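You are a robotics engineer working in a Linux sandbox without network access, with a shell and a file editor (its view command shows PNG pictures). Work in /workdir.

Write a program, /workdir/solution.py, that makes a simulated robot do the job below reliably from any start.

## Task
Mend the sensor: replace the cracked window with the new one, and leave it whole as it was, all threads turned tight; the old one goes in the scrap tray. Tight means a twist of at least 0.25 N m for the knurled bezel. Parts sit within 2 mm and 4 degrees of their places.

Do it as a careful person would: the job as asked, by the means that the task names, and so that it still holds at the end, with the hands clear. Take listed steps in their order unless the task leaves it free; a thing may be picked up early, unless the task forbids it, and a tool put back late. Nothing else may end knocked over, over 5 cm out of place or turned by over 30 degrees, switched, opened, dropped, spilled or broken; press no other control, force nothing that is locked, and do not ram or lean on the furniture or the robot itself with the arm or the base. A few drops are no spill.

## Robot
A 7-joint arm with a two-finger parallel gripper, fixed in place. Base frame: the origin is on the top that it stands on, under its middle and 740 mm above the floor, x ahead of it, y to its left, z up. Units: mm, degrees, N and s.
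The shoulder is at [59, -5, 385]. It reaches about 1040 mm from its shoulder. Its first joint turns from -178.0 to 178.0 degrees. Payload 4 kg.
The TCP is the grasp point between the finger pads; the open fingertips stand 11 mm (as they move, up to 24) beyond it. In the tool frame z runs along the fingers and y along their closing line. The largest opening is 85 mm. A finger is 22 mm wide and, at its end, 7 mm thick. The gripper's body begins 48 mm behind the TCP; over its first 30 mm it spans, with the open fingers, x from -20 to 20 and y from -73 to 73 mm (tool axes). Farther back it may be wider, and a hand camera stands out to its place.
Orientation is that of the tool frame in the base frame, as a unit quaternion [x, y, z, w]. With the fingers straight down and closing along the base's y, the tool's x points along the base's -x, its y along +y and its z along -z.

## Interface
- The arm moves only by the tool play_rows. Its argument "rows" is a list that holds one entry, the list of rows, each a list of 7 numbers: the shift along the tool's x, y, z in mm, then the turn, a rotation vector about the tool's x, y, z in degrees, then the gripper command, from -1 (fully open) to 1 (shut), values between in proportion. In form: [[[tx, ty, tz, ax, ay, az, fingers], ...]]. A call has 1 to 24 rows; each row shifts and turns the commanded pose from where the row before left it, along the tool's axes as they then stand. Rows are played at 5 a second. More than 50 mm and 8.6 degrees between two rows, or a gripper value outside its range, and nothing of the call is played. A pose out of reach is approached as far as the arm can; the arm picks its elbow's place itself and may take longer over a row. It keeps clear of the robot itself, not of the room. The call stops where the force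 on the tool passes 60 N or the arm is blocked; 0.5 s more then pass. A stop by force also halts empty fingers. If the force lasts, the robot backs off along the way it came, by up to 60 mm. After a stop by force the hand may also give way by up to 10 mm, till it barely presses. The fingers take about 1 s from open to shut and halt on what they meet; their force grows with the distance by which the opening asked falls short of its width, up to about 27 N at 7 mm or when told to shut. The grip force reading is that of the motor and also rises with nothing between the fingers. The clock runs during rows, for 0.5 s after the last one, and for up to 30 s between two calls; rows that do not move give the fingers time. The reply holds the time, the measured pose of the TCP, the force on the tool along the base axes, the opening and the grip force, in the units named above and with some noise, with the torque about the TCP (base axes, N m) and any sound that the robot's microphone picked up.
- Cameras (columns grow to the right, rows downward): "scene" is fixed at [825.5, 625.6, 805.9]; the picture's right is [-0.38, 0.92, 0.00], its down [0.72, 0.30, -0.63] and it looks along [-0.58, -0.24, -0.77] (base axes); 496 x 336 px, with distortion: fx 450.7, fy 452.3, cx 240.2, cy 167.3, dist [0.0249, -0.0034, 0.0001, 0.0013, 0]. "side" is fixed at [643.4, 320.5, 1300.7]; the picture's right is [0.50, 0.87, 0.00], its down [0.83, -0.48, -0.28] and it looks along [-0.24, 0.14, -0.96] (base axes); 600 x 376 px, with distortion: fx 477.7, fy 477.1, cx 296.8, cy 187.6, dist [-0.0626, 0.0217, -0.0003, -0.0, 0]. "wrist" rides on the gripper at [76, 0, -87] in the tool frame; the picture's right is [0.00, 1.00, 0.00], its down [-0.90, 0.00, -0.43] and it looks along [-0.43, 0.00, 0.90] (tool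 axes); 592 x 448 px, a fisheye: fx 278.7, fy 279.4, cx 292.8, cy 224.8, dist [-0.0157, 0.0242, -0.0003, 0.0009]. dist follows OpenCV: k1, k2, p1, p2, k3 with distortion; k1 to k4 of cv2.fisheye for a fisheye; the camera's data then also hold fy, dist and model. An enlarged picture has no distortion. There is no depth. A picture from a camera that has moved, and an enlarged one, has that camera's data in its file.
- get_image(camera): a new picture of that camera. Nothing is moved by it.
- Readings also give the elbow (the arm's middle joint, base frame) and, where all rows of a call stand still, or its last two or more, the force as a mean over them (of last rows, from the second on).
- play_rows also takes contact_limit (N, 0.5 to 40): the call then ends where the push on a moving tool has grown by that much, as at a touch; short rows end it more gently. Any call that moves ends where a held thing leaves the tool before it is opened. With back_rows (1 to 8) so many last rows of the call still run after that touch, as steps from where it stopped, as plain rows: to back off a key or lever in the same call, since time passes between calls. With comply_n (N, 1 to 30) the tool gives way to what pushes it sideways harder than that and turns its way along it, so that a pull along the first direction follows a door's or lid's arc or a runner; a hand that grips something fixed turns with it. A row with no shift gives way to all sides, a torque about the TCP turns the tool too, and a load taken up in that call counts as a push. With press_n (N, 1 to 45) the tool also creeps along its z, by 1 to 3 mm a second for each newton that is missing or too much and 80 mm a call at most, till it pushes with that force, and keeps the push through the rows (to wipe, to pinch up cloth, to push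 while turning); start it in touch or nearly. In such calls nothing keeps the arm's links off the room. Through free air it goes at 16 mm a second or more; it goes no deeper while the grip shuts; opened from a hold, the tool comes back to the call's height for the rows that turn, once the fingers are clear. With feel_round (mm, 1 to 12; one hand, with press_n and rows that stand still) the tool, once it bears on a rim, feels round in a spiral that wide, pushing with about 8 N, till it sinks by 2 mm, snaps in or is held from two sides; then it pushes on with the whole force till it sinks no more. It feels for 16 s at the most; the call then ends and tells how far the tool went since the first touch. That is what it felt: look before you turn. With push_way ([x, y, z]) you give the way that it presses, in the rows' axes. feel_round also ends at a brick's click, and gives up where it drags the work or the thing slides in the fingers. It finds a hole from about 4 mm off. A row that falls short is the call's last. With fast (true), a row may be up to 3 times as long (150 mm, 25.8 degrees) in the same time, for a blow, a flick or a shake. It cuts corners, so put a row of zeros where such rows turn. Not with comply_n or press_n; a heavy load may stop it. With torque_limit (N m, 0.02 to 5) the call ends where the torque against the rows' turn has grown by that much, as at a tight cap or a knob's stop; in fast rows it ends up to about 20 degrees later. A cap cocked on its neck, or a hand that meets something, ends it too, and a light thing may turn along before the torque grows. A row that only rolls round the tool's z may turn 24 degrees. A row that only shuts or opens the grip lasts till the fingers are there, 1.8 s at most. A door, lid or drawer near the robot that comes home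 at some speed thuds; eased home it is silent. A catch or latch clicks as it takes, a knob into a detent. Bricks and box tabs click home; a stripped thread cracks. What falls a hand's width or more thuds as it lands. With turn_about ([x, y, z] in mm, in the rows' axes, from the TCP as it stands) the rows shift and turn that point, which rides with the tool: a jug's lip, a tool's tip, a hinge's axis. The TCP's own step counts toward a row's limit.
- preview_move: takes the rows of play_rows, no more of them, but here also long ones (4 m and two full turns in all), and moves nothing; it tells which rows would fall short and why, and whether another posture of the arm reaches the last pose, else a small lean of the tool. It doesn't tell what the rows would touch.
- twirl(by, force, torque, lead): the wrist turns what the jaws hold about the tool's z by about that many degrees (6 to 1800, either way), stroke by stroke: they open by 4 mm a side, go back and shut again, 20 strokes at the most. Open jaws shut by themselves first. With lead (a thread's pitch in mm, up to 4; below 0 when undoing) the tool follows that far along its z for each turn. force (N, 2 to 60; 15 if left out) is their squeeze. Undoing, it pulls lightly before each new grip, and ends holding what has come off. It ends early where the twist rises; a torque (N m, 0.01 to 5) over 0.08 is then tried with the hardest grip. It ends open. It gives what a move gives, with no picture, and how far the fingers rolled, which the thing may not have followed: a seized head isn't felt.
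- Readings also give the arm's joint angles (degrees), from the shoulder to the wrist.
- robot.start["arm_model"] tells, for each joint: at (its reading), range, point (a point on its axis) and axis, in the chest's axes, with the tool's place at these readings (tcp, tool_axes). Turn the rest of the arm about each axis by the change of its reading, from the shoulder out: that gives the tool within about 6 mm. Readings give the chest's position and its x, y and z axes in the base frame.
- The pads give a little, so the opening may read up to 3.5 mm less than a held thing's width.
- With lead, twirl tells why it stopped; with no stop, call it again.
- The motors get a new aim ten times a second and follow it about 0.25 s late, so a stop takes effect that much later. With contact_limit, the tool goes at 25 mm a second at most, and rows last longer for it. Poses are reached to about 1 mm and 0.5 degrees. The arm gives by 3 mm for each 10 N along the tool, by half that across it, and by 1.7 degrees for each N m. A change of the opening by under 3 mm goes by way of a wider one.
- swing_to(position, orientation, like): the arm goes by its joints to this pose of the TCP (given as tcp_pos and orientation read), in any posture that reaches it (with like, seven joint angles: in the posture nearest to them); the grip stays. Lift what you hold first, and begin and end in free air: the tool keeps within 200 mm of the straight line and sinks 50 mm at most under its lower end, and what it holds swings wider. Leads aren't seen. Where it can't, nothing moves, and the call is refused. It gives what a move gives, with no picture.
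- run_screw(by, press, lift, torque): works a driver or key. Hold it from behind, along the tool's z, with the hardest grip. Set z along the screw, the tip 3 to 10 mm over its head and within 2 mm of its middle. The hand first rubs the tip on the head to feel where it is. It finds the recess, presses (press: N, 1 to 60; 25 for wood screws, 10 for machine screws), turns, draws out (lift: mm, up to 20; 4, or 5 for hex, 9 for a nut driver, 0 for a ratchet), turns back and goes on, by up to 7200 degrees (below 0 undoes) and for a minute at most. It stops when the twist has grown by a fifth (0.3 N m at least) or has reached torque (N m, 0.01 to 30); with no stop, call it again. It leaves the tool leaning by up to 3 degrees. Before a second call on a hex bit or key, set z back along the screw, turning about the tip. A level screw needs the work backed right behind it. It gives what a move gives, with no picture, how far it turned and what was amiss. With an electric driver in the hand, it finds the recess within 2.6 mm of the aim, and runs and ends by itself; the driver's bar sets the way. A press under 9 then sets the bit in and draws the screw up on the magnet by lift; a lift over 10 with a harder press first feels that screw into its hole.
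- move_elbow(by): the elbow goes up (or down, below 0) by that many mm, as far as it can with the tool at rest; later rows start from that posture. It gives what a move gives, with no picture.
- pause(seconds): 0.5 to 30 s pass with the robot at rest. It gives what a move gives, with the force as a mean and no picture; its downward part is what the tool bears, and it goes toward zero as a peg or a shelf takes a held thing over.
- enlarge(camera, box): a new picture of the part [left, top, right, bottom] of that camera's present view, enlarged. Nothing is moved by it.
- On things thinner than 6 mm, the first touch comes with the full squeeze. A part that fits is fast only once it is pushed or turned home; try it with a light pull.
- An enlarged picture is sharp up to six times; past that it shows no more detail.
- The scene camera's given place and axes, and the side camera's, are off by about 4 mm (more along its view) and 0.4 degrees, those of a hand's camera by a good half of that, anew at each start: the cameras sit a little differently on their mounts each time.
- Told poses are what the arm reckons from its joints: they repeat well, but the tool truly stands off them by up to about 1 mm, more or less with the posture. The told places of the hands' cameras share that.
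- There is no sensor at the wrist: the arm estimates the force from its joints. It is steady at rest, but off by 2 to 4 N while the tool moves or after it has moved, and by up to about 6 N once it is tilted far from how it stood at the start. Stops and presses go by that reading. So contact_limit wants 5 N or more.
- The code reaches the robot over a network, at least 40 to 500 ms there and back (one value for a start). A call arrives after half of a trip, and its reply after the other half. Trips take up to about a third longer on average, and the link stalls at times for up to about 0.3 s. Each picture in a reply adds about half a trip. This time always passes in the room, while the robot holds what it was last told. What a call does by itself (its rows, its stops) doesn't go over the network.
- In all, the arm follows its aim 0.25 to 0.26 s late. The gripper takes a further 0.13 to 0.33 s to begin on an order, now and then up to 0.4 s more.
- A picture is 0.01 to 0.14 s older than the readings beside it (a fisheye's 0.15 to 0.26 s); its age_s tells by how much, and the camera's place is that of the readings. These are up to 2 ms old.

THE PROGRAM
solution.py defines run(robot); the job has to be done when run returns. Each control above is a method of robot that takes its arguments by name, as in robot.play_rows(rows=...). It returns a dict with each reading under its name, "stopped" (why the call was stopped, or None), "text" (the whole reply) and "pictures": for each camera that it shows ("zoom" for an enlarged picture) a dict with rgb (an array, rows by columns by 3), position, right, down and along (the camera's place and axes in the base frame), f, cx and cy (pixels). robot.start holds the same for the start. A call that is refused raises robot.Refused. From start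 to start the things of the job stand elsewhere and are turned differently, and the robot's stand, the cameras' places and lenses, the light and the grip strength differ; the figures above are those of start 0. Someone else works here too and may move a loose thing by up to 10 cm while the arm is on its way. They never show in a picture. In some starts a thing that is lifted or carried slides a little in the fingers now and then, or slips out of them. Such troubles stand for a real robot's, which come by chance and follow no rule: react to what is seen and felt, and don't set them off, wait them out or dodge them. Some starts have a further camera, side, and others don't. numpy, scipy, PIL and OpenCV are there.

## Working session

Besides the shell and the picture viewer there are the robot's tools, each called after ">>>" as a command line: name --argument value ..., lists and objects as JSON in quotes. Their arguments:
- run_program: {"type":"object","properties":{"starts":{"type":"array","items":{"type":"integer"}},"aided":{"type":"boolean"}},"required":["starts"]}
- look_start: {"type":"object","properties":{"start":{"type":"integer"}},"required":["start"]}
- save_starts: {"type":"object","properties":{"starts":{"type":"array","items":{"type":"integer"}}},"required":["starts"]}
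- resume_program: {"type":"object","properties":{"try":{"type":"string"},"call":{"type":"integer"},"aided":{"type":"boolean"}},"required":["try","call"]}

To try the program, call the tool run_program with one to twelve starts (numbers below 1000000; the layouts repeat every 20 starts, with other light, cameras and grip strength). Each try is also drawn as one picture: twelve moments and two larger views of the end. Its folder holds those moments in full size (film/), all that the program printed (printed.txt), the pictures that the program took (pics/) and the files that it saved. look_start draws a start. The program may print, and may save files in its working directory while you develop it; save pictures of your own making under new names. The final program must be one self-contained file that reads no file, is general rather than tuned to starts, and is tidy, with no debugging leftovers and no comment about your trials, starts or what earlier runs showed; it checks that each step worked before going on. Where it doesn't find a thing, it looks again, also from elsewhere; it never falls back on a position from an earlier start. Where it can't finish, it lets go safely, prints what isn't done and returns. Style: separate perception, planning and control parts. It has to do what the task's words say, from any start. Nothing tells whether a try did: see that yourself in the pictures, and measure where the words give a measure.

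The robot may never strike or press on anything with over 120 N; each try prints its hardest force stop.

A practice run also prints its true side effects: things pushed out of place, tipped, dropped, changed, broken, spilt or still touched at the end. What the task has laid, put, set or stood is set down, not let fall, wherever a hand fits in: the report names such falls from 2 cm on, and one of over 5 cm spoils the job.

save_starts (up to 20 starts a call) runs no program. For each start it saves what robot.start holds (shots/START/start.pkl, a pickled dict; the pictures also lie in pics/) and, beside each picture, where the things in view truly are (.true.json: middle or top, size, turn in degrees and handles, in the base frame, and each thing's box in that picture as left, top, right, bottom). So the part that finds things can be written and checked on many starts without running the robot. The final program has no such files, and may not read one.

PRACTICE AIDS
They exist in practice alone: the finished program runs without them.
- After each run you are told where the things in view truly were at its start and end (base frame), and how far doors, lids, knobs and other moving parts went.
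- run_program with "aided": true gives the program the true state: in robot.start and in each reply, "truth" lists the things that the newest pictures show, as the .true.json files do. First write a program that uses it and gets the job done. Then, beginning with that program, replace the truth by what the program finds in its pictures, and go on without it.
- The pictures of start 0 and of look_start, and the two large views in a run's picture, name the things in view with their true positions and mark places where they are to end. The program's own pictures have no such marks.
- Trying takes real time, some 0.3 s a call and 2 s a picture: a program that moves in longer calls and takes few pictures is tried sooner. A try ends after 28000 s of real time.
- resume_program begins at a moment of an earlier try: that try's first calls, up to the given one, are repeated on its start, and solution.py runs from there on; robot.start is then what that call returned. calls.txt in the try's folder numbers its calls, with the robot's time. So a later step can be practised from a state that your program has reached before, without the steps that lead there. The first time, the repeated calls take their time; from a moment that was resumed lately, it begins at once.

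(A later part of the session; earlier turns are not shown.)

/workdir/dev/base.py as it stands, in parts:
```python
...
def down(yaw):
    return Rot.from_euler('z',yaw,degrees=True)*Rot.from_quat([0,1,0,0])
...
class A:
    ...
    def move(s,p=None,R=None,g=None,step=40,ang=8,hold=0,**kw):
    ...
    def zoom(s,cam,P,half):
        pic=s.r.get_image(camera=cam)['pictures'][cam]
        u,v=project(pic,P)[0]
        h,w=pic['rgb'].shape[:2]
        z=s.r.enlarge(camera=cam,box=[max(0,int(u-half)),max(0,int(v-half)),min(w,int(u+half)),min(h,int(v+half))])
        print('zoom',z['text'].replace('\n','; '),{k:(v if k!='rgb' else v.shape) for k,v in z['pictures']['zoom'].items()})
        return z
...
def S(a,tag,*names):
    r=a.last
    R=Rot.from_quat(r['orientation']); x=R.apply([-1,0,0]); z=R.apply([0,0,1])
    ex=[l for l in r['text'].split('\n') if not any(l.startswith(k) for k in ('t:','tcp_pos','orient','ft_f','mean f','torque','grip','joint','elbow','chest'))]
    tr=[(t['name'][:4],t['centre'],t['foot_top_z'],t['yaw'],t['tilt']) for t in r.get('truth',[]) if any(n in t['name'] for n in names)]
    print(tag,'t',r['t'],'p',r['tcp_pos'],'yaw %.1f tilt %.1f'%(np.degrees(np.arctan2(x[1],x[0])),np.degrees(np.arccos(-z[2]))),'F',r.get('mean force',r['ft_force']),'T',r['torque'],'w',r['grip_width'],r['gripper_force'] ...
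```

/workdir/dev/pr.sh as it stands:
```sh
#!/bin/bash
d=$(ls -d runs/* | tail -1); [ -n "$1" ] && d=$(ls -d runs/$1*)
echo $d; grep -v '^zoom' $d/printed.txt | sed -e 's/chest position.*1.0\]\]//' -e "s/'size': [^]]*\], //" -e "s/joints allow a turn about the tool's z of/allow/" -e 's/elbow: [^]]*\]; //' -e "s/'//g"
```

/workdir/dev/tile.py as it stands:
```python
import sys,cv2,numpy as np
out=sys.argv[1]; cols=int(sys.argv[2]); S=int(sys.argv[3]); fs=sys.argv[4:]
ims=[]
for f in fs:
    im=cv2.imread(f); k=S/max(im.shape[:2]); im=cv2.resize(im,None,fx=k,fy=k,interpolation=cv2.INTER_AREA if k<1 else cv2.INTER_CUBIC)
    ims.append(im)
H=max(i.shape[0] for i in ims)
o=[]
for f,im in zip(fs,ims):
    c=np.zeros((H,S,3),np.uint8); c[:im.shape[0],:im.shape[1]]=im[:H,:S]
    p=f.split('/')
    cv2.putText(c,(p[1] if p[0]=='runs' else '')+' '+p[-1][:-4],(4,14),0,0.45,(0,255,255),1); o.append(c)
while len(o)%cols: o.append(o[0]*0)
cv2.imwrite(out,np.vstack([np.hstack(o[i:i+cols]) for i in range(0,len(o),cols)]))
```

```bash
cd /workdir; tail -2 runs/005_start2/calls.txt; cat dev/base.py > solution.py; cat >> solution.py <<'E'
N=('knur','seal r','cracked','new')
def run(robot):
    a=A(robot); a.g=1
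    a.move([500,140,140],down(0),step=6); S(a,'up',*N)
    a.zoom('scene',[500,140,100],35)
    a.move([470,10,140],down(-30)); 
    a.move([470,10,35],step=20); S(a,'over',*N)
    a.move([470,10,15],step=1.5,contact_limit=6); S(a,'touch',*N)
    a.zoom('wrist',[470,10,20],110)
    a.move(g=-1,hold=2); a.move([470,10,140]); a.move([500,140,135]); 
    a.zoom('wrist',[500,140,90],70)
    a.zoom('scene',[500,140,85],28)
    a.move([500,140,106.5],g=-0.4,step=10); S(a,'at seal',*N)
    for w in (45,41,37,0):
        a.move(g=1-2*w/85.3,hold=3); S(a,'grip%d'%w,*N)
    a.zoom('wrist',[500,140,90],80)
    a.move([500,140,135],step=5); S(a,'up',*N)
    a.zoom('scene',[500,140,95],28)
    a.move([560,10,135]); a.move([560,10,35],step=20); S(a,'over',*N)
    a.move([560,10,15],step=1.5,contact_limit=6); S(a,'touch',*N)
    a.move(g=-0.5,hold=2); a.move([560,10,60]);a.zoom('wrist',[560,10,8],70); a.move([560,10,140]); a.move([500,140,130]); 
    a.zoom('wrist',[500,140,85],70)
    a.move([500,140,104.5],g=-0.2,step=10); S(a,'at win',*N)
    a.move(g=1,hold=3); S(a,'grip',*N)
    a.zoom('wrist',[500,140,85],80)
    a.zoom('scene',[500,140,85],28)
    a.move([500,140,135],step=5); S(a,'up',*N)
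    a.zoom('scene',[500,140,85],28)
    a.move([743,155,135],down(-86)); a.move([743,155,40],step=20); S(a,'over',*N)
    a.move([743,155,20],step=1.5,contact_limit=6); S(a,'touch',*N)
    a.move(g=-0.2,hold=2); a.move([743,155,140]); a.zoom('wrist',[743,155,10],110); a.move([500,140,125],down(-30)); S(a,'over',*N)
    a.zoom('wrist',[500,140,75],70)
    a.move([566,102,125]);a.zoom('wrist',[500,140,75],70)
E
```

```text
55 207.7 s play_rows
56 209.3 s play_rows
```

>>> resume_program --try "005_start2" --call 56 --aided true

```text
start 2: the program ran to its end; ended at 278 s after 58 calls; force stops 0; side effects: none; picture: runs/006_start2/film.png
truly, at the start (base frame, mm): new window middle [353.0, 199.0, 8.0], turned 13.0 degrees; seal ring middle [500.0, 140.0, 88.0], turned 0.0 degrees; knurled bezel middle [500.0, 140.0, 83.0], turned 0.0 degrees; cracked window middle [500.0, 140.0, 80.0], turned 0.0 degrees; scrap tray inside top [743.0, 155.0, 4.0], turned 4.0 degrees; scrap tray middle [743.0, 155.0, 14.0], turned 4.0 degrees; service leaflet middle [499.0, 378.0, 133.0], turned 12.0 degrees
truly, at the end (base frame, mm): new window middle [353.0, 199.0, 8.0], turned 13.0 degrees; seal ring middle [559.0, 10.0, 6.0], turned 0.0 degrees; knurled bezel middle [469.0, 10.0, 15.0], turned 170.0 degrees; cracked window middle [743.0, 155.0, 12.0], turned -56.0 degrees; scrap tray inside top [743.0, 155.0, 4.0], turned 4.0 degrees; scrap tray middle [743.0, 155.0, 14.0], turned 4.0 degrees; service leaflet middle [499.0, 378.0, 133.0], turned 12.0 degrees
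 [0.0, 12.0], 0.0, 0), ('knur', [469.0, 10.0, 15.0], [0.0, 29.0], 170.0, 0), ('crac', [500.0, 140.0, 111.0], [103.0, 119.0], 0.0, 0)]
zoom 5.93 times; it has an f, cx and cy of its own {'position': array([ 207.1, -426.4,  625.9]), 'right': array([ 0.8042, -0.5944,  0.    ]), 'down': array([-0.3306, -0.4472, -0.8311]), 'along': array([ 0.494 ,  0.6684, -0.5561]), 'f': 2672.0, 'cx': 581.0, 'cy': -151.8, 'age_s': 0.074, 'rgb': (331, 496, 3)}
over t 266.9 p [743.4, 154.2, 41.1] yaw -85.8 tilt 0.2 F [-1.0, -0.1, -1.6] T [0.22, -0.03, 0.14] w 33.6 22.2 j7 73.0 [] [('new ', [353.0, 199.0, 8.0], [0.0, 16.0], 13.0, 0), ('seal', [559.0, 10.0, 6.0], [0.0, 12.0], 0.0, 0), ('knur', [469.0, 10.0, 15.0], [0.0, 29.0], 170.0, 0), ('crac', [744.0, 154.0, 17.0], [9.0, 25.0], -56.0, 0)]
touch t 269.1 p [743.9, 154.6, 36.7] yaw -85.8 tilt 0.0 F [-1.0, 0.5, 1.2] T [0.03, -0.08, 0.02] w 33.6 21.8 j7 73.1 ["stopped in row 7: the force on the tool changed by as much as was asked; the commanded pose now lies on the row's line, as far along as the tool got"] [('new ', [353.0, 199.0, 8.0], [0.0, 16.0], 13.0, 0), ('seal', [559.0, 10.0, 6.0], [0.0, 12.0], 0.0, 0), ('knur', [469.0, 10.0, 15.0], [0.0, 29.0], 170.0, 0), ('crac', [744.0, 155.0, 12.0], [4.0, 20.0], -56.0, 0)]
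zoom 2.30 times; it has an f, cx and cy of its own {'position': array([735.4, 230.8, 227.4]), 'right': array([0.9974, 0.072 , 0.0026]), 'down': array([ 0.0638, -0.9004,  0.4302]), 'along': array([ 0.0333, -0.4289, -0.9027]), 'f': 642.4, 'cx': 292.2, 'cy': 385.8, 'age_s': 0.226, 'rgb': (592, 592, 3)}
over t 275.5 p [498.3, 140.7, 125.3] yaw -30.2 tilt 0.5 F [0.6, -0.1, -0.5] T [0.36, 0.28, -0.06] w 51.6 0.1 j7 97.6 [] [('new ', [353.0, 199.0, 8.0], [0.0, 16.0], 13.0, 0), ('seal', [559.0, 10.0, 6.0], [0.0, 12.0], 0.0, 0), ('knur', [469.0, 10.0, 15.0], [0.0, 29.0], 170.0, 0), ('crac', [743.0, 155.0, 12.0], [4.0, 20.0], -56.0, 0)]
zoom 3.99 times; it has an f, cx and cy of its own {'position': array([431.9, 179. , 212.1]), 'right': array([0.5067, 0.8621, 0.0013]), 'down': array([ 0.7761, -0.4569,  0.4347]), 'along': array([ 0.3754, -0.2192, -0.9006]), 'f': 1110.9, 'cx': 290.4, 'cy': 211.9, 'age_s': 0.208, 'rgb': (592, 592, 3)}
zoom 3.23 times; it has an f, cx and cy of its own {'position': array([498.3, 141.2, 211.6]), 'right': array([0.5068, 0.862 , 0.0013]), 'down': array([ 0.7759, -0.4568,  0.4352]), 'along': array([ 0.3757, -0.2196, -0.9003]), 'f': 901.4, 'cx': 299.1, 'cy': 760.9, 'age_s': 0.223, 'rgb': (592, 592, 3)}
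```

```bash
cd /workdir; dev/pr.sh | sed 's/(new , [^)]*)//'; P=$(ls -d runs/* | tail -1)/pics; python3 dev/tile.py dev/t.png 4 496 $(ls $P/*zoom.png | tail -14)
```

```text
runs/006_start2
up t 211.5 p [499.3, 139.7, 139.5] yaw 0.0 tilt 0.5 F [-0.6, 0.4, -0.7] T [0.13, -0.11, -0.14] w 53.9 21.8 j7 122.6 [] [, (seal, [499.0, 140.0, 88.0], [82.0, 94.0], 0.0, 0), (knur, [499.0, 140.0, 129.0], [113.0, 144.0], -160.0, 1), (crac, [500.0, 140.0, 80.0], [72.0, 88.0], 0.0, 0)]
over t 216.1 p [468.9, 9.9, 34.2] yaw -29.7 tilt 0.5 F [-0.8, 1.0, -1.0] T [0.19, -0.02, 0.07] w 53.9 21.4 j7 98.5 [] [, (seal, [499.0, 140.0, 88.0], [82.0, 94.0], 0.0, 0), (knur, [469.0, 10.0, 23.0], [8.0, 38.0], 171.0, 1), (crac, [500.0, 140.0, 80.0], [72.0, 88.0], 0.0, 0)]
touch t 218.9 p [469.6, 9.9, 25.5] yaw -29.5 tilt 0.3 F [-0.7, 0.2, -0.6] T [0.12, 0.05, -0.08] w 53.9 21.4 j7 97.5 ["stopped in row 10: the force on the tool changed by as much as was asked; the commanded pose now lies on the rows line, as far along as the tool got"] [, (seal, [499.0, 140.0, 88.0], [82.0, 94.0], 0.0, 0), (knur, [469.0, 10.0, 15.0], [0.0, 30.0], 171.0, 0), (crac, [500.0, 140.0, 80.0], [72.0, 88.0], 0.0, 0)]
at seal t 228.6 p [500.7, 139.6, 107.1] yaw -30.0 tilt 0.2 F [-1.2, 0.1, -0.9] T [0.21, -0.16, 0.1] w 60.0 0.1 j7 95.3 [] [, (seal, [499.0, 140.0, 88.0], [82.0, 94.0], 0.0, 0), (knur, [469.0, 10.0, 15.0], [0.0, 29.0], 170.0, 0), (crac, [500.0, 140.0, 80.0], [72.0, 88.0], 0.0, 0)]
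grip45 t 231.6 p [500.8, 139.8, 107.0] yaw -30.0 tilt 0.3 F [-1.3, -0.34, -0.67] T [0.36, -0.17, -0.06] w 45.2 0.1 j7 95.2 [] [, (seal, [499.0, 140.0, 88.0], [82.0, 94.0], 0.0, 0), (knur, [469.0, 10.0, 15.0], [0.0, 29.0], 170.0, 0), (crac, [500.0, 140.0, 80.0], [72.0, 88.0], 0.0, 0)]
grip41 t 233.6 p [500.8, 139.7, 107.0] yaw -30.0 tilt 0.3 F [-0.86, -0.77, -0.47] T [0.34, -0.2, -0.02] w 42.3 2.2 j7 95.2 [] [, (seal, [499.0, 140.0, 88.0], [82.0, 94.0], 0.0, 0), (knur, [469.0, 10.0, 15.0], [0.0, 29.0], 170.0, 0), (crac, [500.0, 140.0, 80.0], [72.0, 88.0], 0.0, 0)]
grip37 t 235.5 p [500.8, 139.7, 107.0] yaw -30.0 tilt 0.3 F [-0.92, -0.74, -0.49] T [0.35, -0.16, 0.05] w 42.3 12.6 j7 95.2 [] [, (seal, [499.0, 140.0, 88.0], [82.0, 94.0], 0.0, 0), (knur, [469.0, 10.0, 15.0], [0.0, 29.0], 170.0, 0), (crac, [500.0, 140.0, 80.0], [72.0, 88.0], 0.0, 0)]
grip0 t 237.1 p [500.8, 139.7, 107.0] yaw -30.0 tilt 0.3 F [-0.93, -0.79, -0.46] T [0.35, -0.19, 0.04] w 42.3 21.1 j7 95.2 [] [, (seal, [499.0, 140.0, 88.0], [82.0, 94.0], 0.0, 0), (knur, [469.0, 10.0, 15.0], [0.0, 29.0], 170.0, 0), (crac, [500.0, 140.0, 80.0], [72.0, 88.0], 0.0, 0)]
up t 239.9 p [501.1, 139.8, 135.0] yaw -30.0 tilt 0.3 F [0.0, 0.3, -0.7] T [0.18, 0.07, -0.07] w 42.3 21.9 j7 97.2 [] [, (seal, [500.0, 140.0, 116.0], [110.0, 122.0], 0.0, 0), (knur, [469.0, 10.0, 15.0], [0.0, 29.0], 170.0, 0), (crac, [500.0, 140.0, 80.0], [72.0, 88.0], 0.0, 0)]
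over t 244.2 p [560.4, 9.4, 34.7] yaw -29.9 tilt 0.5 F [-1.6, 1.7, 0.3] T [-0.16, -0.12, 0.13] w 42.3 21.4 j7 111.1 [] [, (seal, [559.0, 10.0, 15.0], [9.0, 22.0], 0.0, 0), (knur, [469.0, 10.0, 15.0], [0.0, 29.0], 170.0, 0), (crac, [500.0, 140.0, 80.0], [72.0, 88.0], 0.0, 0)]
touch t 246.9 p [560.3, 9.6, 24.9] yaw -29.9 tilt 0.5 F [-1.4, -0.7, 0.2] T [0.38, -0.06, 0.14] w 42.3 21.3 j7 110.7 ["stopped in row 10: the force on the tool changed by as much as was asked; the commanded pose now lies on the rows line, as far along as the tool got"] [, (seal, [559.0, 10.0, 6.0], [0.0, 12.0], 0.0, 0), (knur, [469.0, 10.0, 15.0], [0.0, 29.0], 170.0, 0), (crac, [500.0, 140.0, 80.0], [72.0, 88.0], 0.0, 0)]
at win t 255.7 p [499.2, 140.5, 103.9] yaw -29.9 tilt 0.5 F [-1.3, 0.2, 0.2] T [0.31, -0.1, 0.22] w 51.6 0.1 j7 95.7 [] [, (seal, [559.0, 10.0, 6.0], [0.0, 12.0], 0.0, 0), (knur, [469.0, 10.0, 15.0], [0.0, 29.0], 170.0, 0), (crac, [500.0, 140.0, 80.0], [72.0, 88.0], 0.0, 0)]
grip t 257.9 p [499.7, 140.3, 104.8] yaw -29.9 tilt 0.5 F [-1.24, -0.09, 0.11] T [0.37, -0.12, 0.14] w 33.6 21.7 j7 95.8 [] [, (seal, [559.0, 10.0, 6.0], [0.0, 12.0], 0.0, 0), (knur, [469.0, 10.0, 15.0], [0.0, 29.0], 170.0, 0), (crac, [500.0, 140.0, 80.0], [72.0, 88.0], 0.0, 0)]
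up t 261.8 p [499.9, 140.0, 135.3] yaw -29.9 tilt 0.5 F [-1.0, -0.2, -1.0] T [0.25, -0.18, -0.16] w 33.6 22.1 j7 97.9 [] [, (seal, [559.0, 10.0, 6.0], [0.0, 12.0], 0.0, 0), (knur, [469.0, 10.0, 15.0], [0.0, 29.0], 170.0, 0), (crac, [500.0, 140.0, 111.0], [103.0, 119.0], 0.0, 0)]
over t 266.9 p [743.4, 154.2, 41.1] yaw -85.8 tilt 0.2 F [-1.0, -0.1, -1.6] T [0.22, -0.03, 0.14] w 33.6 22.2 j7 73.0 [] [, (seal, [559.0, 10.0, 6.0], [0.0, 12.0], 0.0, 0), (knur, [469.0, 10.0, 15.0], [0.0, 29.0], 170.0, 0), (crac, [744.0, 154.0, 17.0], [9.0, 25.0], -56.0, 0)]
touch t 269.1 p [743.9, 154.6, 36.7] yaw -85.8 tilt 0.0 F [-1.0, 0.5, 1.2] T [0.03, -0.08, 0.02] w 33.6 21.8 j7 73.1 ["stopped in row 7: the force on the tool changed by as much as was asked; the commanded pose now lies on the rows line, as far along as the tool got"] [, (seal, [559.0, 10.0, 6.0], [0.0, 12.0], 0.0, 0), (knur, [469.0, 10.0, 15.0], [0.0, 29.0], 170.0, 0), (crac, [744.0, 155.0, 12.0], [4.0, 20.0], -56.0, 0)]
over t 275.5 p [498.3, 140.7, 125.3] yaw -30.2 tilt 0.5 F [0.6, -0.1, -0.5] T [0.36, 0.28, -0.06] w 51.6 0.1 j7 97.6 [] [, (seal, [559.0, 10.0, 6.0], [0.0, 12.0], 0.0, 0), (knur, [469.0, 10.0, 15.0], [0.0, 29.0], 170.0, 0), (crac, [743.0, 155.0, 12.0], [4.0, 20.0], -56.0, 0)]
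```

View /workdir/dev/t.png

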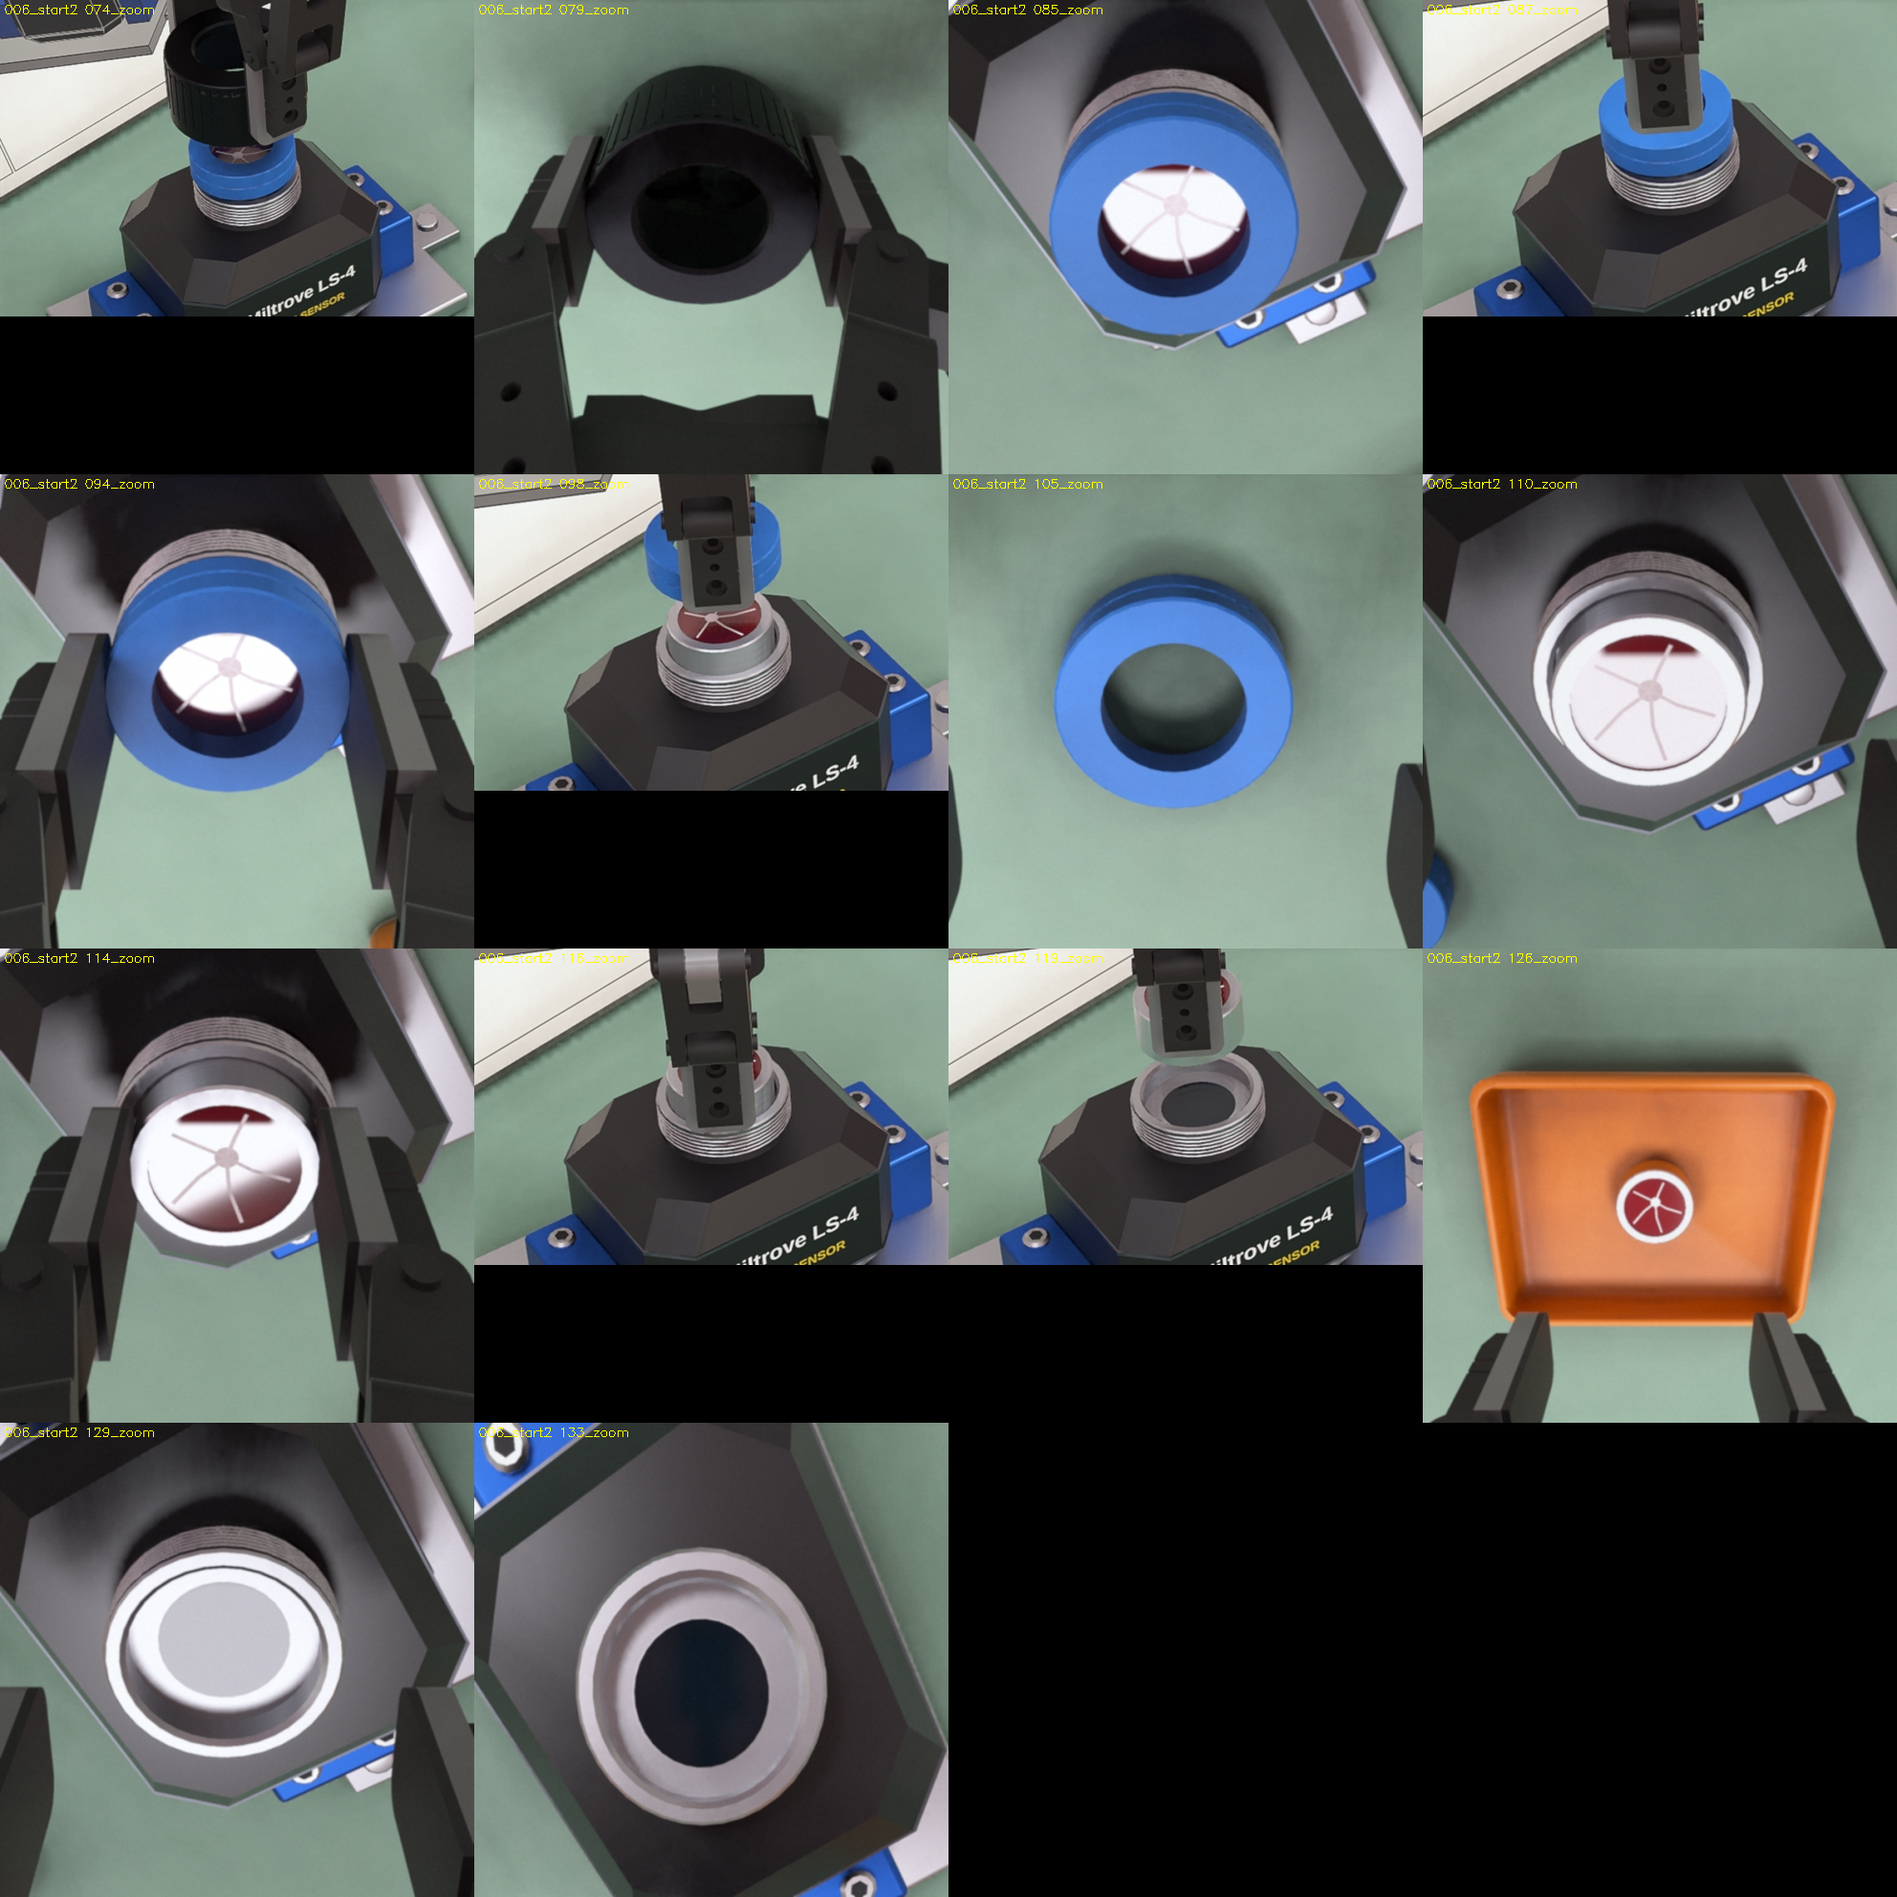

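```bash
cd /workdir; tail -1 runs/006_start2/calls.txt; cat dev/base.py > solution.py; cat >> solution.py <<'E'
def run(robot):
    a=A(robot); a.g=-0.2
    a.move([353,199,140],down(-30)); a.move([353,199,32.5],step=20); a.move(g=1,hold=2); S(a,'grip','new')
    a.move([353,199,135]); a.move([500,140,135]); a.move([500,140,116],step=10); S(a,'over','new')
    a.move([500,140,98],step=1.5,contact_limit=6); S(a,'touch','new')
    a.move(g=-0.3,hold=2); a.move([500,140,140]); S(a,'left','new')
    a.move([559,10,140]); a.move([559,10,25],step=20); a.move(g=1,hold=2); S(a,'grip','seal r')
    a.move([559,10,135]); a.move([500,140,135]); a.move([500,140,118],step=10); S(a,'over','seal r')
    a.move([500,140,100],step=1.5,contact_limit=6); S(a,'touch','seal r','new')
    a.move(g=-0.8,hold=2); a.move([500,140,140]); S(a,'left','seal r')
    a.move([469,10,140]); a.move([469,10,26],step=20); a.move(g=1,hold=2); S(a,'grip','knur')
    a.move([469,10,140]); a.move([500,140,140],down(0)); a.move([500,140,124],step=10); S(a,'over','knur')
    a.move([500,140,90],step=1.5,contact_limit=6); S(a,'touch','seal r','new','knur')
    for k in range(7):
        y=0
        for i in range(4):
            y-=60
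            r=a.move([500,140,a.p[2]-0.25],down(y),ang=15,hold=2,torque_limit=0.45); S(a,'turn','knur')
            if r['stopped']: break
        if r['stopped']: break
        a.move(g=-0.6,hold=1); a.move(R=down(-120),ang=24); a.move(R=down(0),ang=24); a.move(g=1,hold=2); S(a,'regrip','knur')
    a.last=robot.pause(seconds=1); S(a,'pause','knur')
E
```

```text
114 278.1 s enlarge
```

>>> resume_program --try "006_start2" --call 114 --aided true

```text
start 2: the program ran to its end; ended at 404 s after 61 calls; force stops 0; side effects: window bezel is still touched; picture: runs/007_start2/film.png
truly, at the start (base frame, mm): new window middle [353.0, 199.0, 8.0], turned 13.0 degrees; seal ring middle [500.0, 140.0, 88.0], turned 0.0 degrees; knurled bezel middle [500.0, 140.0, 83.0], turned 0.0 degrees; cracked window middle [500.0, 140.0, 80.0], turned 0.0 degrees; scrap tray inside top [743.0, 155.0, 4.0], turned 4.0 degrees; scrap tray middle [743.0, 155.0, 14.0], turned 4.0 degrees; service leaflet middle [499.0, 378.0, 133.0], turned 12.0 degrees
truly, at the end (base frame, mm): new window middle [500.0, 140.0, 80.0], turned 13.0 degrees; seal ring middle [501.0, 140.0, 88.0], turned 0.0 degrees; knurled bezel middle [500.0, 140.0, 83.0], turned -177.0 degrees; cracked window middle [743.0, 155.0, 12.0], turned -56.0 degrees; scrap tray inside top [743.0, 155.0, 4.0], turned 4.0 degrees; service leaflet middle [499.0, 378.0, 133.0], turned 12.0 degrees; scrap tray middle [743.0, 155.0, 14.0], turned 4.0 degrees
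 [('knur', [500.0, 140.0, 86.0], [71.0, 100.0], 19.0, 0)]
turn t 363.6 p [499.6, 139.3, 94.6] yaw -119.8 tilt 0.4 F [-2.22, -0.93, 1.76] T [-0.03, 0.31, 0.05] w 52.8 22.5 j7 34.5 [] [('knur', [500.0, 140.0, 85.0], [71.0, 100.0], -41.0, 0)]
turn t 365.8 p [499.3, 139.7, 94.3] yaw -179.9 tilt 0.5 F [-2.6, -2.21, 1.43] T [0.0, -0.04, 0.02] w 52.8 21.4 j7 -7.2 [] [('knur', [500.0, 140.0, 85.0], [70.0, 100.0], -101.0, 0)]
turn t 367.7 p [499.5, 140.3, 94.0] yaw 120.3 tilt 0.1 F [-5.63, -1.43, 3.43] T [0.16, -0.15, 0.26] w 52.8 21.8 j7 -50.0 [] [('knur', [500.0, 140.0, 85.0], [70.0, 99.0], -161.0, 0)]
regrip t 377.0 p [500.2, 140.1, 93.6] yaw 0.3 tilt 0.1 F [-0.54, -0.36, -0.79] T [-0.14, -0.03, 0.07] w 53.9 21.8 j7 114.1 [] [('knur', [500.0, 140.0, 85.0], [70.0, 99.0], -161.0, 0)]
turn t 379.4 p [500.1, 139.7, 93.1] yaw -59.9 tilt 0.3 F [-2.72, -2.0, 0.6] T [0.34, -0.28, 0.08] w 53.6 21.6 j7 76.0 [] [('knur', [500.0, 140.0, 85.0], [70.0, 99.0], 138.0, 0)]
turn t 381.6 p [499.7, 139.7, 92.8] yaw -119.9 tilt 0.3 F [-1.78, -3.36, -0.08] T [0.11, -0.14, 0.1] w 53.6 21.7 j7 33.2 [] [('knur', [500.0, 140.0, 84.0], [70.0, 99.0], 78.0, 0)]
turn t 383.8 p [499.6, 139.9, 92.4] yaw -180.0 tilt 0.2 F [-1.41, -2.97, 2.03] T [0.0, 0.32, 0.03] w 53.6 21.7 j7 -8.4 [] [('knur', [500.0, 140.0, 84.0], [69.0, 99.0], 18.0, 0)]
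turn t 386.2 p [500.0, 140.0, 92.0] yaw 120.0 tilt 0.3 F [-2.82, -3.61, 1.01] T [0.53, -0.03, 0.16] w 53.6 21.5 j7 -51.2 [] [('knur', [500.0, 140.0, 84.0], [69.0, 98.0], -42.0, 0)]
regrip t 395.6 p [501.0, 140.1, 91.5] yaw 0.2 tilt 0.2 F [-0.93, 0.36, 0.55] T [-0.27, -0.01, 0.06] w 53.9 22.1 j7 111.2 [] [('knur', [500.0, 140.0, 84.0], [69.0, 98.0], -42.0, 0)]
turn t 397.6 p [500.3, 139.3, 91.1] yaw -60.0 tilt 0.1 F [-1.73, -2.22, 0.37] T [-0.02, 0.36, 0.0] w 53.9 21.5 j7 73.6 [] [('knur', [500.0, 140.0, 84.0], [69.0, 98.0], -102.0, 0)]
turn t 400.2 p [499.8, 139.1, 90.4] yaw -119.7 tilt 0.1 F [-2.35, -3.8, 2.13] T [0.52, 0.38, 0.04] w 53.9 21.5 j7 30.8 [] [('knur', [500.0, 140.0, 83.0], [69.0, 98.0], -162.0, 0)]
turn t 401.7 p [502.5, 141.9, 90.7] yaw -143.6 tilt 0.0 F [0.1, 0.9, 2.8] T [0.48, 0.11, -0.21] w 53.1 20.9 j7 14.2 ['stopped in row 4: the torque grew by the amount asked; the commanded pose is now the measured one'] [('knur', [500.0, 140.0, 83.0], [69.0, 98.0], -177.0, 0)]
pause t 403.4 p [502.0, 141.6, 90.6] yaw -143.2 tilt 0.1 F [-0.02, 2.12, 2.8] T [0.47, 0.2, -0.2] w 53.1 20.4 j7 14.5 [] [('knur', [500.0, 140.0, 83.0], [69.0, 98.0], -177.0, 0)]
```

```bash
cd /workdir; dev/pr.sh | sed 's/; the commanded pose.*got//' | head -24
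```

```text
runs/007_start2
grip t 284.2 p [352.2, 198.1, 33.4] yaw -29.7 tilt 0.1 F [-0.31, 0.44, 0.78] T [0.25, -0.02, -0.05] w 33.9 21.7 j7 62.9 [] [(new , [352.0, 198.0, 8.0], [0.0, 16.0], 13.0, 0)]
over t 288.5 p [499.8, 139.6, 116.4] yaw -29.7 tilt 0.1 F [-0.7, 0.1, 0.4] T [0.14, -0.15, 0.02] w 33.9 21.2 j7 97.4 [] [(new , [500.0, 139.0, 91.0], [83.0, 99.0], 13.0, 0)]
touch t 291.2 p [499.8, 139.8, 105.6] yaw -29.7 tilt 0.1 F [-1.2, 0.6, 1.3] T [0.11, -0.13, 0.12] w 33.9 21.4 j7 96.7 ["stopped in row 9: the force on the tool changed by as much as was asked"] [(new , [500.0, 140.0, 80.0], [72.0, 88.0], 13.0, 0)]
left t 294.1 p [499.9, 140.9, 140.2] yaw -29.7 tilt 0.1 F [-0.9, 0.8, 1.8] T [0.0, 0.02, -0.02] w 55.7 0.0 j7 98.8 [] [(new , [500.0, 140.0, 80.0], [72.0, 88.0], 13.0, 0)]
grip t 299.5 p [558.5, 10.1, 24.4] yaw -29.5 tilt 0.2 F [-1.73, 1.02, 0.1] T [0.08, -0.24, -0.04] w 42.3 22.1 j7 111.3 [] [(seal, [559.0, 10.0, 6.0], [0.0, 12.0], 0.0, 0)]
over t 303.6 p [499.8, 139.8, 117.5] yaw -29.7 tilt 0.2 F [0.2, 0.0, 0.5] T [0.06, -0.11, 0.16] w 42.3 22.0 j7 97.6 [] [(seal, [500.0, 140.0, 99.0], [93.0, 105.0], 0.0, 0)]
touch t 306.4 p [500.0, 139.9, 106.3] yaw -29.7 tilt 0.2 F [-0.2, -0.5, -0.4] T [0.23, 0.13, 0.19] w 42.3 21.7 j7 96.9 ["stopped in row 9: the force on the tool changed by as much as was asked"] [(new , [500.0, 140.0, 80.0], [72.0, 88.0], 13.0, 0), (seal, [501.0, 139.0, 88.0], [82.0, 94.0], 0.0, 0)]
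left t 309.4 p [499.2, 140.2, 140.5] yaw -29.7 tilt 0.0 F [-1.3, 0.3, 1.0] T [0.12, 0.04, -0.08] w 76.3 0.0 j7 99.0 [] [(seal, [501.0, 139.0, 88.0], [82.0, 94.0], 0.0, 0)]
grip t 314.9 p [467.8, 10.6, 25.5] yaw -29.7 tilt 0.2 F [-0.27, 0.22, 0.4] T [0.35, -0.04, 0.08] w 53.9 21.3 j7 98.7 [] [(knur, [469.0, 10.0, 15.0], [0.0, 29.0], 170.0, 0)]
over t 318.9 p [498.9, 139.9, 124.2] yaw -0.3 tilt 0.2 F [-1.9, 1.2, -0.7] T [-0.02, -0.09, -0.07] w 53.9 21.0 j7 121.1 [] [(knur, [500.0, 140.0, 113.0], [98.0, 128.0], -161.0, 0)]
touch t 323.7 p [498.8, 140.0, 98.8] yaw -0.3 tilt 0.2 F [-1.4, -0.3, 0.9] T [0.24, -0.11, 0.12] w 53.9 21.6 j7 119.1 ["stopped in row 20: the force on the tool changed by as much as was asked"] [(new , [500.0, 140.0, 80.0], [72.0, 88.0], 13.0, 0), (seal, [501.0, 140.0, 88.0], [82.0, 94.0], 1.0, 0), (knur, [500.0, 140.0, 88.0], [73.0, 102.0], -161.0, 0)]
turn t 325.8 p [499.5, 140.9, 98.5] yaw -60.0 tilt 0.3 F [-3.55, 2.22, 0.22] T [-0.02, -0.02, 0.0] w 53.9 21.5 j7 78.9 [] [(knur, [500.0, 140.0, 88.0], [73.0, 102.0], 140.0, 0)]
turn t 328.3 p [500.4, 140.9, 98.4] yaw -120.0 tilt 0.3 F [-2.31, 2.91, 0.43] T [0.21, -0.2, 0.09] w 53.9 21.8 j7 36.0 [] [(knur, [500.0, 140.0, 87.0], [73.0, 102.0], 80.0, 0)]
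turn t 330.5 p [501.2, 139.8, 98.1] yaw -179.7 tilt 0.1 F [-0.12, 1.13, 0.13] T [0.17, 0.11, 0.09] w 53.9 21.5 j7 -5.7 [] [(knur, [500.0, 140.0, 87.0], [72.0, 102.0], 20.0, 0)]
turn t 332.4 p [500.4, 138.7, 97.8] yaw 119.9 tilt 0.1 F [-1.12, -1.85, 3.51] T [0.05, 0.09, 0.1] w 53.9 22.1 j7 -48.3 [] [(knur, [500.0, 140.0, 87.0], [72.0, 101.0], -40.0, 0)]
regrip t 341.7 p [500.6, 140.2, 97.2] yaw 0.3 tilt 0.2 F [0.16, -0.73, 1.25] T [0.19, 0.15, -0.11] w 53.9 21.4 j7 113.3 [] [(knur, [500.0, 140.0, 87.0], [72.0, 101.0], -41.0, 0)]
turn t 343.7 p [500.2, 139.5, 96.7] yaw -60.0 tilt 0.3 F [-1.99, -2.44, 1.29] T [0.08, 0.0, 0.04] w 53.6 21.2 j7 77.8 [] [(knur, [500.0, 140.0, 87.0], [72.0, 101.0], -101.0, 0)]
turn t 345.8 p [499.7, 139.6, 96.4] yaw -119.9 tilt 0.1 F [-3.53, -1.92, 1.15] T [0.23, -0.15, 0.05] w 53.6 21.7 j7 34.6 [] [(knur, [500.0, 140.0, 86.0], [72.0, 101.0], -161.0, 0)]
turn t 348.0 p [499.5, 139.7, 96.1] yaw 179.8 tilt 0.3 F [-2.83, -1.9, 2.24] T [0.35, 0.29, 0.08] w 53.6 21.4 j7 -7.3 [] [(knur, [500.0, 140.0, 86.0], [71.0, 101.0], 139.0, 0)]
turn t 350.0 p [499.7, 140.0, 95.9] yaw 119.9 tilt 0.2 F [-4.58, -1.95, 2.18] T [0.15, 0.03, 0.12] w 53.6 21.3 j7 -50.2 [] [(knur, [500.0, 140.0, 86.0], [71.0, 100.0], 79.0, 0)]
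regrip t 359.3 p [500.7, 140.1, 95.3] yaw 0.3 tilt 0.1 F [-1.03, 0.37, -0.29] T [0.32, 0.03, -0.04] w 52.8 21.8 j7 112.8 [] [(knur, [500.0, 140.0, 86.0], [71.0, 100.0], 79.0, 0)]
turn t 361.4 p [500.4, 139.3, 94.9] yaw -60.1 tilt 0.3 F [-1.68, -1.94, 0.89] T [-0.02, 0.42, 0.2] w 52.8 22.2 j7 77.2 [] [(knur, [500.0, 140.0, 86.0], [71.0, 100.0], 19.0, 0)]
turn t 363.6 p [499.6, 139.3, 94.6] yaw -119.8 tilt 0.4 F [-2.22, -0.93, 1.76] T [-0.03, 0.31, 0.05] w 52.8 22.5 j7 34.5 [] [(knur, [500.0, 140.0, 85.0], [71.0, 100.0], -41.0, 0)]
```

```bash
cd /workdir; tail -3 runs/007_start2/calls.txt; cat dev/base.py > solution.py; cat >> solution.py <<'E'
def run(robot):
    a=A(robot); a.g=1
    y=-120
    p=[500,140,91]
    for i in range(26):
        y-=2
        r=a.move(p,down(y),hold=3); S(a,'turn %d'%y,'knur')
    a.move(g=-0.6,hold=3); S(a,'open','knur')
E
```

```text
173 400.2 s play_rows
174 401.7 s play_rows
175 403.4 s pause
```

>>> resume_program --try "007_start2" --call 173 --aided true

```text
start 2: the program ran to its end; ended at 446 s after 27 calls; force stops 0; side effects: none; picture: runs/008_start2/film.png
truly, at the start (base frame, mm): new window middle [353.0, 199.0, 8.0], turned 13.0 degrees; seal ring middle [500.0, 140.0, 88.0], turned 0.0 degrees; knurled bezel middle [500.0, 140.0, 83.0], turned 0.0 degrees; cracked window middle [500.0, 140.0, 80.0], turned 0.0 degrees; scrap tray inside top [743.0, 155.0, 4.0], turned 4.0 degrees; scrap tray middle [743.0, 155.0, 14.0], turned 4.0 degrees; service leaflet middle [499.0, 378.0, 133.0], turned 12.0 degrees
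truly, at the end (base frame, mm): new window middle [500.0, 140.0, 80.0], turned 13.0 degrees; seal ring middle [501.0, 140.0, 88.0], turned 0.0 degrees; knurled bezel middle [500.0, 140.0, 83.0], turned -176.0 degrees; cracked window middle [743.0, 155.0, 12.0], turned -56.0 degrees; scrap tray inside top [743.0, 155.0, 4.0], turned 4.0 degrees; service leaflet middle [499.0, 378.0, 133.0], turned 12.0 degrees; scrap tray middle [743.0, 155.0, 14.0], turned 4.0 degrees
0.33, 0.08] w 53.6 21.8 j7 11.6 [] [('knur', [500.0, 140.0, 83.0], [69.0, 98.0], -176.0, 0)]
turn -150 t 425.6 p [501.2, 140.8, 91.3] yaw -149.7 tilt 0.2 F [-1.04, -0.47, 0.72] T [0.53, 0.27, 0.08] w 53.9 21.1 j7 10.0 [] [('knur', [500.0, 140.0, 83.0], [69.0, 98.0], -176.0, 0)]
turn -152 t 427.2 p [502.1, 141.1, 91.3] yaw -151.5 tilt 0.3 F [1.87, -2.23, 1.38] T [-0.05, -0.1, 0.19] w 53.9 22.0 j7 8.8 [] [('knur', [500.0, 140.0, 83.0], [69.0, 98.0], -176.0, 0)]
turn -154 t 428.8 p [501.4, 140.5, 91.2] yaw -153.9 tilt 0.4 F [1.71, -1.11, -0.15] T [0.3, 0.26, 0.18] w 53.9 21.7 j7 7.2 [] [('knur', [500.0, 140.0, 83.0], [69.0, 98.0], -176.0, 0)]
turn -156 t 430.3 p [501.1, 140.4, 91.2] yaw -156.0 tilt 0.3 F [1.85, -2.93, 0.39] T [0.14, -0.03, -0.11] w 53.9 21.7 j7 5.7 [] [('knur', [500.0, 140.0, 83.0], [69.0, 98.0], -176.0, 0)]
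turn -158 t 431.9 p [501.1, 140.3, 91.2] yaw -158.0 tilt 0.3 F [1.98, -3.42, 0.93] T [0.33, -0.01, -0.17] w 53.6 21.1 j7 4.3 [] [('knur', [500.0, 140.0, 83.0], [69.0, 98.0], -176.0, 0)]
turn -160 t 433.4 p [501.6, 140.5, 91.2] yaw -160.1 tilt 0.4 F [2.7, -3.97, 0.86] T [0.56, 0.08, 0.05] w 53.6 20.8 j7 2.9 [] [('knur', [500.0, 140.0, 83.0], [69.0, 98.0], -176.0, 0)]
turn -162 t 435.0 p [502.1, 140.6, 91.4] yaw -162.1 tilt 0.4 F [3.66, -3.68, 0.29] T [0.58, 0.15, -0.01] w 53.1 20.5 j7 1.6 [] [('knur', [500.0, 140.0, 83.0], [69.0, 98.0], -176.0, 0)]
turn -164 t 436.7 p [501.6, 140.5, 91.5] yaw -164.1 tilt 0.3 F [1.33, -2.61, 0.66] T [0.44, -0.07, 0.25] w 52.8 20.5 j7 0.2 [] [('knur', [500.0, 140.0, 83.0], [69.0, 98.0], -176.0, 0)]
turn -166 t 438.3 p [500.8, 140.1, 91.5] yaw -165.7 tilt 0.3 F [0.14, -2.66, 0.56] T [-0.03, -0.12, 0.46] w 53.1 20.1 j7 -0.9 [] [('knur', [500.0, 140.0, 83.0], [69.0, 98.0], -176.0, 0)]
turn -168 t 439.9 p [501.1, 140.1, 91.4] yaw -167.6 tilt 0.3 F [1.88, -3.29, 0.27] T [0.22, -0.05, -0.1] w 53.1 20.6 j7 -2.2 [] [('knur', [500.0, 140.0, 83.0], [69.0, 98.0], -176.0, 0)]
turn -170 t 441.5 p [502.0, 140.3, 91.2] yaw -169.7 tilt 0.1 F [1.93, -2.79, 0.92] T [0.19, 0.02, 0.21] w 53.6 21.3 j7 -3.6 [] [('knur', [500.0, 140.0, 83.0], [69.0, 98.0], -176.0, 0)]
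turn -172 t 443.1 p [502.1, 140.2, 91.1] yaw -171.6 tilt 0.2 F [2.9, -2.86, -0.2] T [-0.08, -0.19, -0.04] w 53.6 21.0 j7 -4.9 [] [('knur', [500.0, 140.0, 83.0], [69.0, 98.0], -176.0, 0)]
open t 445.5 p [501.9, 140.2, 91.0] yaw -171.6 tilt 0.2 F [-0.93, -0.24, -0.37] T [-0.06, 0.01, 0.06] w 67.9 0.1 j7 -5.0 [] [('knur', [500.0, 140.0, 83.0], [69.0, 98.0], -176.0, 0)]
```

```bash
cd /workdir; dev/pr.sh | head -12
```

```text
runs/008_start2
turn -122 t 401.8 p [499.7, 139.4, 90.5] yaw -122.3 tilt 0.3 F [-2.74, -4.45, 0.87] T [0.22, -0.35, -0.18] w 53.9 21.7 j7 29.2 [] [(knur, [500.0, 140.0, 83.0], [69.0, 98.0], -164.0, 0)]
turn -124 t 403.4 p [500.0, 140.0, 90.5] yaw -124.1 tilt 0.2 F [-2.4, -4.59, 1.34] T [0.29, 0.11, -0.18] w 53.6 21.8 j7 27.9 [] [(knur, [500.0, 140.0, 83.0], [69.0, 98.0], -164.0, 0)]
turn -126 t 405.0 p [500.3, 140.4, 90.6] yaw -126.1 tilt 0.4 F [-1.53, -2.73, 1.38] T [0.01, -0.27, 0.05] w 53.6 20.9 j7 26.6 [] [(knur, [500.0, 140.0, 83.0], [69.0, 98.0], -165.0, 0)]
turn -128 t 406.5 p [500.6, 140.8, 90.5] yaw -127.7 tilt 0.3 F [-1.76, -1.6, 0.36] T [0.27, 0.04, 0.02] w 53.6 21.3 j7 25.4 [] [(knur, [500.0, 140.0, 83.0], [69.0, 98.0], -165.0, 0)]
turn -130 t 408.9 p [500.6, 140.8, 90.7] yaw -129.9 tilt 0.3 F [-1.29, 0.08, 1.1] T [0.18, 0.23, 0.2] w 53.1 20.6 j7 23.8 [] [(knur, [500.0, 140.0, 83.0], [69.0, 98.0], -167.0, 0)]
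turn -132 t 410.4 p [500.7, 140.8, 90.9] yaw -132.1 tilt 0.3 F [-1.24, 0.13, 1.26] T [0.19, 0.1, 0.43] w 53.1 20.5 j7 22.3 [] [(knur, [500.0, 140.0, 83.0], [69.0, 98.0], -169.0, 0)]
turn -134 t 412.0 p [500.7, 140.8, 91.2] yaw -133.8 tilt 0.4 F [-0.68, 0.46, 2.01] T [0.09, -0.41, -0.15] w 53.1 20.3 j7 21.1 [] [(knur, [500.0, 140.0, 83.0], [69.0, 98.0], -170.0, 0)]
turn -136 t 413.6 p [500.7, 140.8, 91.3] yaw -136.0 tilt 0.4 F [-0.64, 0.23, 1.88] T [0.05, -0.23, 0.12] w 53.1 21.1 j7 19.7 [] [(knur, [500.0, 140.0, 83.0], [69.0, 98.0], -171.0, 0)]
turn -138 t 415.2 p [500.7, 140.8, 91.5] yaw -137.5 tilt 0.5 F [0.37, -0.63, 1.77] T [-0.13, 0.01, 0.39] w 53.1 21.0 j7 18.6 [] [(knur, [500.0, 140.0, 83.0], [69.0, 98.0], -172.0, 0)]
turn -140 t 416.9 p [500.7, 140.8, 91.5] yaw -139.7 tilt 0.4 F [-0.24, -0.63, 2.52] T [0.48, 0.42, -0.15] w 53.1 21.0 j7 17.0 [] [(knur, [500.0, 140.0, 83.0], [69.0, 98.0], -173.0, 0)]
turn -142 t 418.4 p [500.7, 140.6, 91.7] yaw -141.6 tilt 0.3 F [-0.25, -0.72, 1.23] T [0.74, 0.22, 0.33] w 53.1 20.7 j7 15.7 [] [(knur, [500.0, 140.0, 83.0], [69.0, 98.0], -174.0, 0)]
```

```bash
cd /workdir; cat dev/base.py > solution.py; cat >> solution.py <<'E'
def yaw(a):
    x=a.R.apply([-1,0,0]); return np.degrees(np.arctan2(x[1],x[0]))
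def run(robot):
    a=A(robot); a.g=1
    p=[500,140,93]
    a.move(g=-0.6,hold=1); a.move(p,down(-20),ang=8)
    for lim in (0.05,0.1,0.15,0.2,0.25,0.3):
        a.move(p,down(-20))
        a.move(p,down(-140),ang=5,torque_limit=lim); S(a,'air %.2f'%lim)
    for lim in (0.15,0.2,0.25,0.3,0.35,0.4,0.5,0.6,0.8,1.0):
        a.move(g=-0.6,hold=1); a.move(p,down(-60)); a.move(g=1,hold=2)
        a.move(p,down(-96),ang=1.5,torque_limit=lim); S(a,'lim %.2f'%lim,'knur')
    a.move(g=-0.6,hold=3); S(a,'open','knur')
E
```

```text
(no output)
```

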